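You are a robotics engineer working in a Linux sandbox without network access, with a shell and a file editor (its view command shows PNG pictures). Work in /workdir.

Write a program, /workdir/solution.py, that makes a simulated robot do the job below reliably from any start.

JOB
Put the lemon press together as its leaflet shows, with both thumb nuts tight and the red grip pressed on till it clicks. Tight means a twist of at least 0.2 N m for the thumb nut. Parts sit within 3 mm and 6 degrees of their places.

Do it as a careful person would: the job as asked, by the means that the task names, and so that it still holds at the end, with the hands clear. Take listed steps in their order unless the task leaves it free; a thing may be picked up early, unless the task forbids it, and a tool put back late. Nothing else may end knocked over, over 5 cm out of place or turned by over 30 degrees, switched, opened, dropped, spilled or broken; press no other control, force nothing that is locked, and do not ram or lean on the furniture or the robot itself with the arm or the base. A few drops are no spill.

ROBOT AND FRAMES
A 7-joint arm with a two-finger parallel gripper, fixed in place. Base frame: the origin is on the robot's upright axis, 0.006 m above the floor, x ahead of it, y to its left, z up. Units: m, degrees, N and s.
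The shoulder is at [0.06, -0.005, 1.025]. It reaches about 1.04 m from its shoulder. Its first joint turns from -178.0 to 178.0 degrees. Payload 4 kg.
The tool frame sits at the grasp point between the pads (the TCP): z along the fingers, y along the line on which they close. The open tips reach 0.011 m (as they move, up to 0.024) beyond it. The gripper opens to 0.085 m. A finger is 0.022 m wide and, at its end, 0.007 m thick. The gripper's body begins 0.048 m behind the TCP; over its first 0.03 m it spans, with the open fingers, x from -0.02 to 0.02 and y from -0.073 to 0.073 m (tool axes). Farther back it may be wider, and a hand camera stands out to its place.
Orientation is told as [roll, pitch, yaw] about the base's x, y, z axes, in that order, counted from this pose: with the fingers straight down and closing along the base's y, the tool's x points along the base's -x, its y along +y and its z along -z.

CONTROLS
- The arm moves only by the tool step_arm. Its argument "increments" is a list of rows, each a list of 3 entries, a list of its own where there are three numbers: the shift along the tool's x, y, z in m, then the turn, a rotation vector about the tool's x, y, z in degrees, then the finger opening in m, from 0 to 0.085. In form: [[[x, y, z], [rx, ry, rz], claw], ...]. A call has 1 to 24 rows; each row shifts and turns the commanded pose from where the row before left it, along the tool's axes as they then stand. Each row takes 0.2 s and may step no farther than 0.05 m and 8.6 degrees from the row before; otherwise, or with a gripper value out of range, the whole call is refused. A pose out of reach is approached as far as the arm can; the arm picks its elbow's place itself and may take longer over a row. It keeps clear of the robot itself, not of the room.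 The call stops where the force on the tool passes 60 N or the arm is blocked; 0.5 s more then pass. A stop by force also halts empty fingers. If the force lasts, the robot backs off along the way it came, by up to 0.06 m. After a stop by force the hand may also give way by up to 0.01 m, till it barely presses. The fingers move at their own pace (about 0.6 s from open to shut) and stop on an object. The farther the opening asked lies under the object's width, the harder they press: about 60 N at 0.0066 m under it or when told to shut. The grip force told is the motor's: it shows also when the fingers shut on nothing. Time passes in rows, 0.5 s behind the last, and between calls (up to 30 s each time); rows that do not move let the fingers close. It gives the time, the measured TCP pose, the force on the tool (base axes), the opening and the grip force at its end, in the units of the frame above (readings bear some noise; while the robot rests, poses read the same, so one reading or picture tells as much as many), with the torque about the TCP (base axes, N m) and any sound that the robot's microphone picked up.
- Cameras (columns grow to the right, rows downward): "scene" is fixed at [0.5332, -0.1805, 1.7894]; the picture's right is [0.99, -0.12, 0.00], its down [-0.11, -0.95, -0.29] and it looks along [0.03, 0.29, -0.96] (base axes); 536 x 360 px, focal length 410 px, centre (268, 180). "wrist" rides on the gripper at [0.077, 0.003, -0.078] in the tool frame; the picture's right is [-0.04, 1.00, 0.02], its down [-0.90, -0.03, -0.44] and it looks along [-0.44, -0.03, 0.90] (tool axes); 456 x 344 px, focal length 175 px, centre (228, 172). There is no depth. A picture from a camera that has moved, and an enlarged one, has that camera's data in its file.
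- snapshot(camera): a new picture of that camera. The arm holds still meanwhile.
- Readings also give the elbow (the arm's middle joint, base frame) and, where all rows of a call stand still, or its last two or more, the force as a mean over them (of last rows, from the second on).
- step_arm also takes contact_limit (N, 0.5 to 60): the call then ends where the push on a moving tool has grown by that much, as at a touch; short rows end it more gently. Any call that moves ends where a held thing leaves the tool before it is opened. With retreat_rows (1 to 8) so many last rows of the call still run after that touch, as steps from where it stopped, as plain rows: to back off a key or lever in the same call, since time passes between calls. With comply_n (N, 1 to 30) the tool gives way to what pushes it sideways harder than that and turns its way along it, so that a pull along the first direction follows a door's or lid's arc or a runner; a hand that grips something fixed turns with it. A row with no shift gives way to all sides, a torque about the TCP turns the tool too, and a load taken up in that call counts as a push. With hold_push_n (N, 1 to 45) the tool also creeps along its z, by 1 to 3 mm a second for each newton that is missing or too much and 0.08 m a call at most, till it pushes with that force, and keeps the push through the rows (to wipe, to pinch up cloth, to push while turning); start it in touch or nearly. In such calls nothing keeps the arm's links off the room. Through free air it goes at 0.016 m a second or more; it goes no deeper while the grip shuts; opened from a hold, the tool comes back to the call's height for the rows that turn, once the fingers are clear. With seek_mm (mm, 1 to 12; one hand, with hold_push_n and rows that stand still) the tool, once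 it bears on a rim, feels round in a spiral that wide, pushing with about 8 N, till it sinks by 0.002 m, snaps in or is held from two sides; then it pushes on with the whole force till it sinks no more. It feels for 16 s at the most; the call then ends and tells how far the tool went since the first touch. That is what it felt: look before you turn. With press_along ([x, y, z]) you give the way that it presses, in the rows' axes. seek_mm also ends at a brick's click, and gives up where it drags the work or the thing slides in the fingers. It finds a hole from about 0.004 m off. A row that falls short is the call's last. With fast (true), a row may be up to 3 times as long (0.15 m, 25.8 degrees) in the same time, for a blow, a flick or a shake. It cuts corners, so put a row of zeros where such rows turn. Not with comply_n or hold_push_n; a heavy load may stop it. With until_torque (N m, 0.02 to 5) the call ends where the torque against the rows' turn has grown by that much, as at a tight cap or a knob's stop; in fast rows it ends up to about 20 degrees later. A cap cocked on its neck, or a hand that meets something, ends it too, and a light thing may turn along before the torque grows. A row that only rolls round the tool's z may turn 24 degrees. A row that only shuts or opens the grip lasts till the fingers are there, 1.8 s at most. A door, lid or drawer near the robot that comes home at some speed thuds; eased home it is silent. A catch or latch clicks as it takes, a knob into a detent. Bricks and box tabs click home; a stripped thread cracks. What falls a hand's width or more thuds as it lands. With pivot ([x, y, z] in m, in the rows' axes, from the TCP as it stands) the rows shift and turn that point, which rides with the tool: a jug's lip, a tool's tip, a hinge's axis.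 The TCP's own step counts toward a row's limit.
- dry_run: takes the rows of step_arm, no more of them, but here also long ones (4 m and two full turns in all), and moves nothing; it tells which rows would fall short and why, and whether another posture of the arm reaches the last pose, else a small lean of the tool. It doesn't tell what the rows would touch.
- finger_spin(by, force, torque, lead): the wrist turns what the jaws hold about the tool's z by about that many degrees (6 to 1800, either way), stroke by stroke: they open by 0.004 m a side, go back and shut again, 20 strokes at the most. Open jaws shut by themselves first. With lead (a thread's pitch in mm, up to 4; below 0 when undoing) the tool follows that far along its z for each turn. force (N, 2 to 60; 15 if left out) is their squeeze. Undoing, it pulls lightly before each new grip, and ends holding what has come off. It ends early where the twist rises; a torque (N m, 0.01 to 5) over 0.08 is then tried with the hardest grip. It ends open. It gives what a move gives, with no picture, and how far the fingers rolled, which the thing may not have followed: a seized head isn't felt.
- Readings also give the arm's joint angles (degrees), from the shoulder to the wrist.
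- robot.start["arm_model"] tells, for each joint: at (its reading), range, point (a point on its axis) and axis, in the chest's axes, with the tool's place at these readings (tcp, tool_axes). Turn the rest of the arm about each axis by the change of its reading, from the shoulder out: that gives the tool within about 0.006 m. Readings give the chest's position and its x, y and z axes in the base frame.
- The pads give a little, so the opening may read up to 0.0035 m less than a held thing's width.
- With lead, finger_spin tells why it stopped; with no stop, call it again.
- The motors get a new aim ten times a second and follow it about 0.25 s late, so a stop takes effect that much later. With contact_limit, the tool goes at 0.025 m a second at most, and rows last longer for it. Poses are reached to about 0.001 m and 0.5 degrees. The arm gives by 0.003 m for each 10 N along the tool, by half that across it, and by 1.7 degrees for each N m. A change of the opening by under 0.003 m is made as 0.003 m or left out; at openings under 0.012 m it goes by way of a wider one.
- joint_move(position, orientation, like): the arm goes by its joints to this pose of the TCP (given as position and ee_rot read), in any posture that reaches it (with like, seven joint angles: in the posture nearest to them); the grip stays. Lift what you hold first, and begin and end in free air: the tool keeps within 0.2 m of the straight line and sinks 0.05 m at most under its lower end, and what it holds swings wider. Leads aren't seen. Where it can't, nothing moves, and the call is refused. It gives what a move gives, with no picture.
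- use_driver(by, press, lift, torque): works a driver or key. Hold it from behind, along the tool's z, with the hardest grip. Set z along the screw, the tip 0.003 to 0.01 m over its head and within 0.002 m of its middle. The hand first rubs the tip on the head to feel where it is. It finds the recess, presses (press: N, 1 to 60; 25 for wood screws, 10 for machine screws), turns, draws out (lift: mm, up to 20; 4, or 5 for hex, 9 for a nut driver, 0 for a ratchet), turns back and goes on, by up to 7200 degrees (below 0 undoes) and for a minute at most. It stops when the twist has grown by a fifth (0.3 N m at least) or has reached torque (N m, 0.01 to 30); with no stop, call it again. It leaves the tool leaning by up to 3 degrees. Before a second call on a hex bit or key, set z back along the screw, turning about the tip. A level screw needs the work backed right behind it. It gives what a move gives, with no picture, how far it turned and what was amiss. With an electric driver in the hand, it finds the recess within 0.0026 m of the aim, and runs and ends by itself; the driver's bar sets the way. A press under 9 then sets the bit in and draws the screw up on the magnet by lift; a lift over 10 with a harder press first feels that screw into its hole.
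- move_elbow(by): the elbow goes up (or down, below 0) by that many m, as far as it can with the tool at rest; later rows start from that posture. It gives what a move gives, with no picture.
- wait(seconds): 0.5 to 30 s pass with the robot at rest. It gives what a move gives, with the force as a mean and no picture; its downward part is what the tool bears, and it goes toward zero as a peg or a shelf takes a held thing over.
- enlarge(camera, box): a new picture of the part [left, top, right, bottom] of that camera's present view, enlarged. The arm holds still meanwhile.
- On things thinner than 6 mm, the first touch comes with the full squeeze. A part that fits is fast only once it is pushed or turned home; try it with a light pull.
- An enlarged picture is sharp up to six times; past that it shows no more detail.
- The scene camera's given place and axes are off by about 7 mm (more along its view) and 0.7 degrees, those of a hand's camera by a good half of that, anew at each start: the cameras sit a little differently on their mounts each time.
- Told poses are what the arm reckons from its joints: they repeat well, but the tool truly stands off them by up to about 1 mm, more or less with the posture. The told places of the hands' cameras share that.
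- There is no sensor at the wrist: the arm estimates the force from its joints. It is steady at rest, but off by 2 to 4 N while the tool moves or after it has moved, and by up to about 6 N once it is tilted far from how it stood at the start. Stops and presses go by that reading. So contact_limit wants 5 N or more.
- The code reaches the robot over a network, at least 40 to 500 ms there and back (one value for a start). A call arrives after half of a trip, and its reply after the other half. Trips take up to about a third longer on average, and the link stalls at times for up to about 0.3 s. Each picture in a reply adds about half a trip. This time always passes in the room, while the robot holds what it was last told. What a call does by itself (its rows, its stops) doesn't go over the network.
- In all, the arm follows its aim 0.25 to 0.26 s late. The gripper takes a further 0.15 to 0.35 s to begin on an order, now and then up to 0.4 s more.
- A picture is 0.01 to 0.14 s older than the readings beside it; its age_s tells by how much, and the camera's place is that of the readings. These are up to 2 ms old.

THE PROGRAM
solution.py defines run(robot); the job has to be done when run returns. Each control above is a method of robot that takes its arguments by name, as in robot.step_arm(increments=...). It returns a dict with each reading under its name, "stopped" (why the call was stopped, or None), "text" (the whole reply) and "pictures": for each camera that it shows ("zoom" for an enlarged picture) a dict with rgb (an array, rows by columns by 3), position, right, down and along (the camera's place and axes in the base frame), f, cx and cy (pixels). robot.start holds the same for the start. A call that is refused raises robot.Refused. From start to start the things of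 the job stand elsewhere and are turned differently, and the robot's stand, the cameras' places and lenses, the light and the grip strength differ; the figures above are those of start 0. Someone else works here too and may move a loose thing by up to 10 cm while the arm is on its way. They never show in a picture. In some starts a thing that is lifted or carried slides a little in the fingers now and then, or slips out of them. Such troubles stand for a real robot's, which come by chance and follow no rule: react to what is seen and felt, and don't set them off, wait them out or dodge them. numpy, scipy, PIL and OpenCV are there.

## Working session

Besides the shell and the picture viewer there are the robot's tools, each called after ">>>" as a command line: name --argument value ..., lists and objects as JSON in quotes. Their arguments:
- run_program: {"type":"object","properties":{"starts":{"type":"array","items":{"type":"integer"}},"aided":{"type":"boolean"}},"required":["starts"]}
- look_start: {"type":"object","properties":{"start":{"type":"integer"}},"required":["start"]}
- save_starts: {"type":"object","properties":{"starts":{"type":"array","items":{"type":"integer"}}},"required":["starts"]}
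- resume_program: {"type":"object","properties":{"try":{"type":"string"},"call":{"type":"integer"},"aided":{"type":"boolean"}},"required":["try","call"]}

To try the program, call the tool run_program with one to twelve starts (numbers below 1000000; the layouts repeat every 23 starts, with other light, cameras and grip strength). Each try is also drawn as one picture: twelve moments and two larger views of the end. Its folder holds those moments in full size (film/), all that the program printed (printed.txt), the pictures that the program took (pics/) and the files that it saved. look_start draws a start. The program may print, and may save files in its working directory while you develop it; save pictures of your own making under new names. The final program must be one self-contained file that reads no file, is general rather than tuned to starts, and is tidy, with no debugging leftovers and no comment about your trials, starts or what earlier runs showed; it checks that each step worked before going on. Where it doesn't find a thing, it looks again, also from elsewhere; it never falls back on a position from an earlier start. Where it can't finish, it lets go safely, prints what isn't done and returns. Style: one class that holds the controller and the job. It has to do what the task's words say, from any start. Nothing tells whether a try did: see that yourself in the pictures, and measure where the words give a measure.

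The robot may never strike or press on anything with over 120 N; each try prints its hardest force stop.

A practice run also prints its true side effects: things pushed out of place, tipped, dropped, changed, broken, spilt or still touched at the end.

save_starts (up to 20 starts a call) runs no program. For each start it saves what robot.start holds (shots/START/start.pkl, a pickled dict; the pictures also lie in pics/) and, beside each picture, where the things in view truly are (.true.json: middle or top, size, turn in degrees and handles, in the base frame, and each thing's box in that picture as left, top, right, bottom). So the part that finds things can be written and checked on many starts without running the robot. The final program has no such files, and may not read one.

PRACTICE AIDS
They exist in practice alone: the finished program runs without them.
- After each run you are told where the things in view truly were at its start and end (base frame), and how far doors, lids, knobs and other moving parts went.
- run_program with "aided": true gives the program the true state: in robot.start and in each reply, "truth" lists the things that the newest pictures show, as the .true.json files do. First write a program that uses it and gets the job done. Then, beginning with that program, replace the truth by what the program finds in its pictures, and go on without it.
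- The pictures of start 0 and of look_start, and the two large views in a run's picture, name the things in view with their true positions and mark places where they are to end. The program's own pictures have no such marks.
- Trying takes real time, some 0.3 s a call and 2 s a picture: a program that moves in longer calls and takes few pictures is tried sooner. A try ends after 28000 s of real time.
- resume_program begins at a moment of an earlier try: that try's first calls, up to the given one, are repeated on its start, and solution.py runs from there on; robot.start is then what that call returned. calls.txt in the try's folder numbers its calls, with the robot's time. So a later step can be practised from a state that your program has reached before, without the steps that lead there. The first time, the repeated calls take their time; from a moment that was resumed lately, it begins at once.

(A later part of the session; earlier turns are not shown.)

View /workdir/pics/m.png

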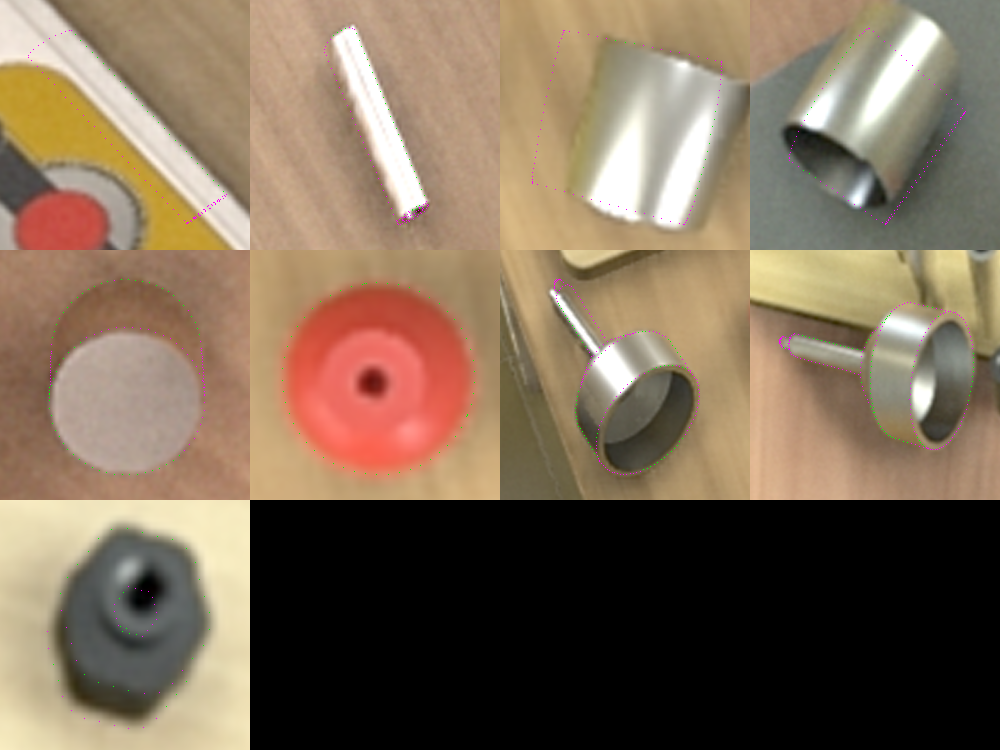

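```bash
cd /workdir && wc -l src/*.py && ls tools runs | head -120
```

```text
  113 src/00_head.py
  164 src/10_shapes.py
  194 src/15_parts.py
  183 src/20_vision.py
  145 src/22_calibrate.py
  224 src/24_search.py
  156 src/30_hand.py
  264 src/50_arm.py
  134 src/55_find.py
  526 src/60_work.py
    2 src/90_run.py
 2105 total
runs:
002_start4
004_start0
005_start0
005_start2
006_start24
007_start0
007_start10
007_start11
007_start2
007_start3
007_start4
007_start5
007_start6
007_start7
007_start8
007_start9
008_start0
009_start0
009_start3
009_start7
010_start3
011_start3
012_start3
013_start0
013_start3
013_start7
013_start8
014_start25
014_start27
014_start28
014_start29
014_start32
014_start7
015_start0
015_start24
015_start25
015_start27
015_start28
015_start29
015_start32
015_start33
015_start34
015_start7
016_start32
017_start7
018_start33
019_start32
020_start7
021_start33
022_start7
023_start7
024_start29
024_start32
024_start33
024_start34
024_start46
024_start47
024_start49
024_start50
025_start69
025_start71
025_start73
025_start75
025_start77
025_start79

tools:
L.sh
N.sh
S.sh
ba0.py
build.sh
common.py
ed.py
lg.py
mos.py
moves.py
sf1.py
sf2.py
sf3.py
sf4.py
sfc.py
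stat.py
t_base.py
t_base2.py
t_cal.py
t_det.py
t_fall.py
t_fing.py
t_fing2.py
t_fing3.py
t_fing4.py
t_first.py
t_fit.py
t_flip.py
t_grip.py
t_leaf.py
t_mem.py
t_mount.py
t_plan.py
t_survey.py
v.py
```

```bash
cd /workdir && cat src/00_head.py src/10_shapes.py src/15_parts.py
```

```text
"""Assembles the lemon press in the order of its leaflet.

The hand camera is calibrated on a first survey of the table. Every part is
then found and measured by fitting the edges of its model to the pictures: on
the table, in the fingers, and once more in its seat.
"""
import colorsys
import contextlib
import functools
import itertools
from types import SimpleNamespace

import cv2
import numpy as np
from numpy.linalg import inv
from scipy.linalg import eigvalsh
from scipy.sparse import coo_matrix
from scipy.sparse.csgraph import connected_components
from scipy.spatial import cKDTree
from scipy.spatial.transform import Rotation

MM = 0.001
UP = np.array([0.0, 0.0, 1.0])
LEVEL = np.array([1.0, 1.0, 0.0])
WORK_HEIGHTS = (0.66, 1.05)     # the table and all on it are sought in between
TABLE_HEIGHTS = np.arange(0.68, 0.81, 0.008)
BOARD, RAIL, PEG = 0.0115, 0.019, 0.03      # their heights over the table
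SEEN = 0.25     # the share of its edges that has to show of a thing
STILL_ROWS = 2  # let the arm come to rest after a fast move
MOST_ACTIONS = 18   # takes, puts and checks that one step of the leaflet gets


def require(condition, setback):
    if not condition:
        raise RuntimeError(setback)


# ---------------------------------------------------------------- geometry

def unit(v):
    return v / (np.linalg.norm(v, axis=-1, keepdims=True) + 1e-12)


def wrap(degrees, period=360.0):
    return (degrees + period / 2) % period - period / 2


def turn(axis, degrees):
    """Rotation matrix about the axis 'x', 'y' or 'z'."""
    i, j = {"x": (1, 2), "y": (2, 0), "z": (0, 1)}[axis]
    cos, sin = np.cos(np.radians(degrees)), np.sin(np.radians(degrees))
    axes = np.eye(3)
    axes[i, i], axes[i, j], axes[j, i], axes[j, j] = cos, -sin, sin, cos
    return axes


def spin(vector):
    """Rotation matrix of a rotation vector in radians."""
    return Rotation.from_rotvec(vector).as_matrix()


def rotvec(axes):
    return Rotation.from_matrix(axes).as_rotvec()


def swing(a, b):
    """Rotation vector of the shortest turn of direction a onto b."""
    axis = np.cross(a, b)
    size = np.linalg.norm(axis)
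    if size < 1e-9:
        axis = np.cross(a, np.roll(a, 1))
    return unit(axis) * np.arctan2(size, np.dot(a, b))


def frame(position=(0, 0, 0), axes=None):
    pose = np.eye(4)
    pose[:3, 3] = position
    if axes is not None:
        pose[:3, :3] = axes
    return pose


def shifted(pose, by):
    return frame(pose[:3, 3] + by, pose[:3, :3])


def apply(pose, points):
    return np.asarray(points) @ pose[:3, :3].T + pose[:3, 3]


def at_height(pose, height):
    return shifted(pose, UP * (height - pose[2, 3]))


def apart(a, b):
    """Level distance between two poses."""
    return np.linalg.norm((a - b)[:2, 3])


def angle_between(a, b):
    return np.degrees(np.arccos(np.clip((np.sum(a[:3, :3] * b[:3, :3]) - 1) / 2,
                                        -1, 1)))


def lean(pose):
    """Degrees by which a pose's z axis stands off the vertical."""
    return np.degrees(np.arccos(np.clip(pose[2, 2], -1, 1)))


def bearing(v):
    return np.degrees(np.arctan2(v[1], v[0]))


# ------------------------------------------------------------------ shapes

def arc(x, y, radius, start=0.0, end=360.0):
    """Points of an arc in mm; a falling angle makes the rim of a hole."""
    angles = np.radians(np.linspace(start, end, 40))
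    return np.c_[x + radius * np.cos(angles), y + radius * np.sin(angles)]


def turned(profile, x=0.0, outline=1.0):
    """Solid of revolution about an upright axis at x.

    The profile lists (radius, height, mark) in mm, outward along the foot and
    then up. The mark tells how clearly that rim shows as a line, and outline
    the same for the solid's silhouette.
    """
    profile = np.array(profile, float)
    corners, centre = profile[:, :2] * MM, np.array([x * MM, 0, 0])
    sides = np.roll(corners, -1, 0) - corners
    normals = unit(sides[:, ::-1] * [1, -1])

    def round_axis(radius, spacing, least):
        count = max(least, int(2 * np.pi * radius / spacing))
        angles = np.arange(count) * 2 * np.pi / count
        return np.c_[np.cos(angles), np.sin(angles), np.zeros(count)]

    rims, flanks, skin = [], [], []
    for i, (radius, height) in enumerate(corners):
        if radius > 0:
            out = round_axis(radius, 2.5 * MM, 24)
            faces = [out * n[0] + UP * n[1] for n in normals[[i - 1, i]]]
            rims.append(np.c_[
                centre + out * radius + UP * height, np.cross(UP, out),
                faces[0], faces[1],
                np.tile([profile[i, 2], outline], (len(out), 1))])
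        length = np.linalg.norm(sides[i])
        if radius + abs(sides[i, 0]) == 0:
            continue
        count = int(np.ceil(length / (3 * MM)))
        for share in (np.arange(count) + 0.5) / count:
            r, z = corners[i] + share * sides[i]
            flanks.append([centre[0], 0, z, r, *normals[i], outline])
            out = round_axis(r, 5 * MM, 6)
            skin.append(np.c_[centre + out * r + UP * z,
                              out * normals[i, 0] + UP * normals[i, 1]])

    def hides(points, eye):
        """Which points have a face of the solid between them and the eye."""
        start = (points - centre)[:, None]
        ray = (eye - points)[:, None]
        nr, nz = normals.T
        level = (corners * normals).sum(1) - nz * start[..., 2]
        slope = -nz * ray[..., 2]
        a = nr ** 2 * (ray[..., :2] ** 2).sum(-1) - slope ** 2 + 1e-18
        b = nr ** 2 * (start * ray)[..., :2].sum(-1) - level * slope
        c = nr ** 2 * (start[..., :2] ** 2).sum(-1) - level ** 2
        square = b * b - a * c
        root = np.sqrt(np.maximum(square, 0))
        hidden = np.zeros(len(points), bool)
        for t in ((root - b) / a, (-root - b) / a):
            hit = start + t[..., None] * ray
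            dr = np.hypot(hit[..., 0], hit[..., 1]) - corners[:, 0]
            dz = hit[..., 2] - corners[:, 1]
            along = (dr * sides[:, 0] + dz * sides[:, 1]) / (sides ** 2).sum(1)
            hidden |= ((t > 0) & (t < 1) & (along >= 0) & (along <= 1)
                       & (abs(dr * nr + dz * nz) < 1e-6)).any(1)
        return hidden

    return SimpleNamespace(rims=np.vstack(rims), flanks=np.array(flanks),
                           skin=np.vstack(skin), hides=hides)


def plate(loops, low, high):
    """Flat solid between two heights; its loops have it on their left."""
    rims, skin = [], []
    for loop in loops:
        loop = np.vstack([loop, loop[:1]])
        run = np.r_[0, np.cumsum(np.linalg.norm(np.diff(loop, axis=0), axis=1))]
        marks = np.linspace(0, run[-1], max(20, int(run[-1] / 3)), False)
        before, at, after = (
            np.c_[np.interp((marks + d) % run[-1], run, loop[:, 0]),
                  np.interp((marks + d) % run[-1], run, loop[:, 1]),
                  0 * marks] * MM for d in (-0.5, 0, 0.5))
        along = unit(after - before)
        out = np.cross(along, UP)
        for height, side, mark in ((low, -1, 0.6), (high, 1, 1.0)):
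            rims.append(np.c_[
                at + UP * height * MM, along, out,
                np.tile([0, 0, side, mark, mark], (len(at), 1))])
            skin.append(np.c_[at + UP * (height - side) * MM, out][::2])
    reach, fine = np.abs(np.vstack(loops)).max() + 1, 5
    size = int(2 * reach * fine)
    face = cv2.fillPoly(
        np.zeros((size, size), np.uint8),
        [np.round((loop + reach) * fine).astype(np.int32) for loop in loops], 1)
    rows, columns = np.nonzero(face[::4 * fine, ::4 * fine])
    skin.append(np.c_[(np.c_[columns, rows] * 4 - reach) * MM,
                      np.tile([high * MM, 0, 0, 1], (len(rows), 1))])

    def hides(points, eye):
        ray = eye - points
        levels = np.linspace(low + 1, high, 4)[:, None] * MM
        t = (levels - points[:, 2]) / (ray[:, 2] + 1e-12)
        hit = (points + t[..., None] * ray)[..., :2] / MM
        cell = np.clip(np.round((hit + reach) * fine), 0, size - 1).astype(int)
        inside = face[cell[..., 1], cell[..., 0]] > 0
        return (inside & (t > 0) & (t < 1)).any(0)

    return SimpleNamespace(rims=np.vstack(rims), flanks=np.zeros((0, 7)),
                           skin=np.vstack(skin), hides=hides)


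def wires(lines):
    """Lines, each by its two ends in mm, that show from the side of +x."""
    rims = np.array([np.r_[a + share * (b - a), unit(b - a), 1, 0, 0, 1, 0, 0, 1, 1]
                     for a, b in np.array(lines) * MM
                     for share in np.linspace(0.15, 0.85, 8)])
    return SimpleNamespace(rims=rims, flanks=np.zeros((0, 7)), skin=rims[:, :6],
                           hides=lambda points, eye: np.zeros(len(points), bool))


def joined(*solids):
    return SimpleNamespace(
        rims=np.vstack([s.rims for s in solids]),
        flanks=np.vstack([s.flanks for s in solids]),
        skin=np.vstack([s.skin for s in solids]),
        hides=lambda points, eye: np.any(
            [s.hides(points, eye) for s in solids], axis=0))


def bar(span, width, boss, bore, hole, height):
    """Bar with a round boss in the middle and a hole for each rod."""
    neck = np.degrees(np.arcsin(width / boss))
    half = np.vstack([arc(span, 0, width, -90, 90),
                      arc(0, 0, boss, neck, 180 - neck)])
    holes = [arc(x, 0, radius, 360, 0)
             for x, radius in ((0, bore), (span, hole), (-span, hole))]
    return plate([np.vstack([half, -half])] + holes, 0, height)


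def edges_seen(solid, eye):
    """Points, directions and weights of the lines that an eye sees."""
    rims = solid.rims
    sight = eye - rims[:, :3]
    first = (sight * rims[:, 6:9]).sum(1) > 0
    second = (sight * rims[:, 9:12]).sum(1) > 0
    weight = np.where(first != second, rims[:, 12:].max(1), rims[:, 12] * first)
    lines = [np.c_[rims[:, :6], unit(rims[:, 6:9] + rims[:, 9:12]), weight]]
    centre = solid.flanks[:, :3]
    radius, nr, nz, mark = solid.flanks[:, 3:].T[:, :, None]
    sight = eye - centre
    cos = (nr * radius - nz * sight[:, 2:]) / (
        nr * np.linalg.norm(sight[:, :2], axis=1, keepdims=True) + 1e-12)
    for side in (-1, 1):
        angle = (np.arctan2(sight[:, 1:2], sight[:, :1])
                 + side * np.arccos(np.clip(cos, -1, 1)))
        out = np.c_[np.cos(angle), np.sin(angle), 0 * angle]
        lines.append(np.c_[centre + out * radius, UP * nr - out * nz,
                           out * nr + UP * nz, mark * (abs(cos) < 0.95)])
    lines = np.vstack(lines)
    lines = lines[lines[:, 9] > 0]
    lines = lines[~solid.hides(lines[:, :3] + 0.2 * MM * lines[:, 6:9], eye)]
    return lines[:, :3], lines[:, 3:6], lines[:, 9]


# ------------------------------------------------------------------- parts
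# Lengths are those of the drawing in mm; the real parts share one scale.

ROD_X, ROD_TOP = 68.0, 191.0
USUAL_SCALE = 0.96


def rod(x, foot):
    return turned([(0, foot, 0), (3.75, foot, 0), (3.75, 177.9, 0),
                   (3.93, 178, 1), (3.93, 188, 0), (2.85, ROD_TOP, 1),
                   (0, ROD_TOP, 0)], x)


def base_plate():
    corners = [arc(x * 65.8, y * 26, 28.5, 90 * i, 90 * i + 90)
               for i, (x, y) in enumerate([(1, 1), (-1, 1), (-1, -1), (1, -1)])]
    ring = turned([(26.1, 18, 0.4), (30.7, 18, 0.4), (30.7, 23, 0.6),
                   (27.5, 23, 0.6)], outline=0.6)
    return joined(plate([np.vstack(corners)], 3, 16.3), ring)


def sleeve(radius, height, outline):
    return turned([(5.4, 0, 0.5), (radius, 0, outline), (radius, height, 1),
                   (5.4, height, 0.5), (4.35, height - 1.15, 1),
                   (4.35, 1.15, 1)], outline=outline)


def thumb_nut():
    angles = np.radians(np.arange(0, 360, 5.0))
    lobes = (14.39 + 0.62 * np.cos(6 * angles)) * [np.cos(angles), np.sin(angles)]
    hole = 4.56 * np.c_[np.cos(angles), -np.sin(angles)][::12]
    collar = turned([(5.4, 0, 0.7), (9, 0, 0.5), (9, 5, 0.3), (4.1, 5, 0),
                     (4.1, 1.2, 1)], outline=0.3)
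    return joined(plate([lobes.T, hole], 5, 16), collar)


def kind(solid, height, colour, **more):
    """A kind of part. Its looks repeat after period degrees, or it is round.
    It stands at one of its tilts, or lies at a fallen one."""
    return SimpleNamespace(**{
        "solid": solid, "height": height * MM, "colour": colour, "count": 1,
        "period": 0, "tilts": (0,), "fallen": (), "rough": 0.2 * MM,
        "least_lean": 2, **more})


# hue and its spread in degrees, least and most saturation, most lightness
COLOURS = {"yellow": (48, 12, 0.4, 1, 9), "orange": (28, 8, 0.65, 1, 9),
           "red": (2, 8, 0.55, 1, 9), "brass": (40, 12, 0.5, 1, 9),
           "black": (0, 180, 0, 0.42, 0.62), "steel": (0, 180, 0, 0.6, 9),
           "white": (0, 180, 0, 0.4, 9)}
KINDS = {       # the largest first, as they are searched for
    "base": kind(joined(base_plate(), rod(-ROD_X, 18), rod(ROD_X, 18)),
                 ROD_TOP, "yellow", period=180),
    "ring bridge": kind(bar(ROD_X, 14, 38, 26, 4.55, 7.8), 8, "yellow",
                        period=180),
    "crossbar": kind(bar(ROD_X, 11.7, 18.75, 10.3, 4.65, 9.7), 10, "black",
                     period=180),
    "pip strainer": kind(
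        turned([(0, 0, 0), (25, 0, 1), (25, 6, 0), (38.15, 6, 1),
                (39.15, 24, 1), (36.7, 24, 0.5), (35.2, 9.9, 0.2),
                (4, 9.9, 0.3), (4, 18.1, 0.3), (1.7, 21, 0.3), (0, 21, 0)]),
        24, "white", fallen=(180,)),
    "domed plunger": kind(
        turned([(0, 0, 0), (33.6, 0, 0.2), (33.6, 25.8, 1), (19.1, 43.5, 0),
                (5.95, 45.2, 0.5), (5.95, 107.8, 1), (4.8, 109.1, 1),
                (3, 109.1, 0.3), (3, 117.5, 1), (1.4, 120, 1), (0, 120, 0)],
               outline=0.5), 120, "steel", fallen=(108,)),
    "steel beaker": kind(
        turned([(0, 0, 0), (24.9, 0, 0.2), (27.35, 50.3, 1), (26, 50.3, 1),
                (23.4, 1.7, 0.3), (0, 1.7, 0)], outline=0.2), 52, "steel",
        fallen=(87, 180)),
    "palm grip": kind(
        turned([(0, 10, 0), (3.4, 10, 0), (3.4, 0, 1), (10.8, 0, 1), (18.8, 8, 0),
                (21.1, 13, 0), (21.1, 19, 0), (20.3, 23.8, 0), (15.8, 27.9, 0),
                (8, 29.3, 0), (0, 30, 0)]), 30, "red", tilts=(0, 47),
        fallen=(90, 180), rough=0.3 * MM, least_lean=12),
    "reamer cone": kind(
        turned([(0, 0, 0), (22.2, 0, 1), (21.9, 8.2, 0), (21, 16.4, 0),
                (18.8, 24.6, 0), (12.7, 31.7, 0), (5.1, 35.8, 0),
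                (0, 37.6, 0)]), 37.6, "orange", fallen=(95,), rough=0.5 * MM,
        least_lean=10),
    "guide bush": kind(
        turned([(6.55, 0, 0.5), (9.5, 0, 0.5), (9.5, 10, 0), (14, 10, 1),
                (14, 20, 1), (7, 20, 0.5), (6.55, 19.4, 1)]), 20, "brass",
        fallen=(90, 180)),
    "thumb nut": kind(thumb_nut(), 16, "black", count=2, period=60,
                      fallen=(90, 180)),
    "short sleeve": kind(sleeve(9.35, 60, 1), 60, "black", count=2,
                         fallen=(90,)),
    "long sleeve": kind(sleeve(8, 82, 0.25), 82, "steel", count=2,
                        fallen=(90,)),
}
REVERSIBLE = ("short sleeve", "long sleeve")
FASTENED = ("thumb nut", "palm grip")
ANY_PITCH = range(-70, 71, 10)


def hold(width, height, bite, **more):
    """How a part is held: its width there, and the point of its axis that
    lies by bite behind the finger tips. It may be let go by one of its drops
    above its seat, where a rod, peg or stem already guides it."""
    return SimpleNamespace(**{
        "width": width * MM, "height": height * MM, "bite": bite * MM,
        "pitches": range(-40, 51, 10), "squeeze": 7 * MM, "drops": (0,), **more})


HOLDS = {
    "steel beaker": hold(53.6, 46, 9, squeeze=4.5 * MM),
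    "short sleeve": hold(18.7, 51, 8, pitches=ANY_PITCH, drops=(0, 30, 66)),
    "ring bridge": hold(76, 4, 6, pitches=range(-20, 31, 10)),
    "pip strainer": hold(78.2, 21, 9, squeeze=4.5 * MM),
    "reamer cone": hold(44, 9, 4, drops=(0, 3, 6)),
    "domed plunger": hold(11.9, 88, 14, pitches=ANY_PITCH),
    "long sleeve": hold(16, 70, 11, pitches=ANY_PITCH),
    "crossbar": hold(37.8, 5, 6.5, pitches=range(-20, 31, 10)),
    "guide bush": hold(28, 16, 3.5, drops=(0, 2, 4, 6)),
    "thumb nut": hold(29, 11, 6, pitches=(0,), squeeze=9 * MM),
    "palm grip": hold(42, 16, 8)}


def step(name, side, entry, caught, foot, guides=()):
    """A step of the leaflet, by the heights of the part's foot: at entry it
    meets its guides (the rods, unless parts are named), below caught they hold
    it safely, and at foot it is home."""
    return SimpleNamespace(name=name, x=side * ROD_X * MM, entry=entry * MM,
                           caught=caught * MM, foot=foot * MM, guides=guides)


STEPS = [
    step("short sleeve", -1, ROD_TOP, 170, 18),
    step("short sleeve", 1, ROD_TOP, 170, 18),
    step("steel beaker", 0, 23, 20.5, 18, ["base"]),
    step("ring bridge", 0, ROD_TOP, 170, 78),
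    step("pip strainer", 0, 86, 82.5, 80, ["ring bridge"]),
    step("reamer cone", 0, 101, 97.5, 90, ["pip strainer"]),
    step("domed plunger", 0, 104, 94, 90, ["pip strainer"]),
    step("long sleeve", -1, ROD_TOP, 170, 86),
    step("long sleeve", 1, ROD_TOP, 170, 86),
    step("crossbar", 0, 199, 183, 168),
    step("guide bush", 0, 199, 175.5, 168, ["domed plunger", "crossbar"]),
    step("thumb nut", -1, ROD_TOP, 189, 178),
    step("thumb nut", 1, ROD_TOP, 189, 178),
    step("palm grip", 0, 210, 205, 199, ["domed plunger"])]
ROD_TIP = rod(0, 172)
FEELING = [turn("z", 137.5 * i) @ [0.65 * MM * np.sqrt(max(i - 1, 0)), 0, 0]
           for i in range(12)]      # a spiral of aims round a seat
THREAD_LEAD = 1.25 * MM
NUT_SEATED = 0.17   # N m of twist that tell that a nut has met the crossbar
NUT_TIGHT = 0.45    # 0.2 N m and room for the error of the wrist's reading
NUT_SLACK = 12 * MM
PORTION, MOST_PORTIONS = 12, 120    # a nut's last degrees are turned in portions


def make_thing(name, pose, scale):
    return SimpleNamespace(name=name, solid=KINDS[name].solid, pose=pose,
                           scale=scale, rough=KINDS[name].rough, aside=False)


def altered(thing, **changes):
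    return SimpleNamespace(**{**vars(thing), **changes})


def to_world(thing, points):
    return apply(thing.pose, np.asarray(points) * thing.scale)


def to_local(thing, points):
    return apply(inv(thing.pose), points) / thing.scale


def skin_of(thing):
    return to_world(thing, thing.solid.skin[:, :3])


def middle_of(thing):
    return to_world(thing, UP * KINDS[thing.name].height / 2)


def width_of(part):
    return HOLDS[part.name].width * part.scale


def resting_tilts(part):
    """How a part may be set down: upright, as it lay, or half way round."""
    tilt = lean(part.pose)
    return (0,) + (90, -90) * (tilt > 130).item() + (tilt, -tilt) * (tilt > 8).item()


def swung(thing, axes, pivot=None):
    """The thing turned further by these axes, about a pivot or its middle."""
    pivot = middle_of(thing) if pivot is None else pivot
    return altered(thing, pose=frame(pivot - axes @ pivot, axes) @ thing.pose)
```

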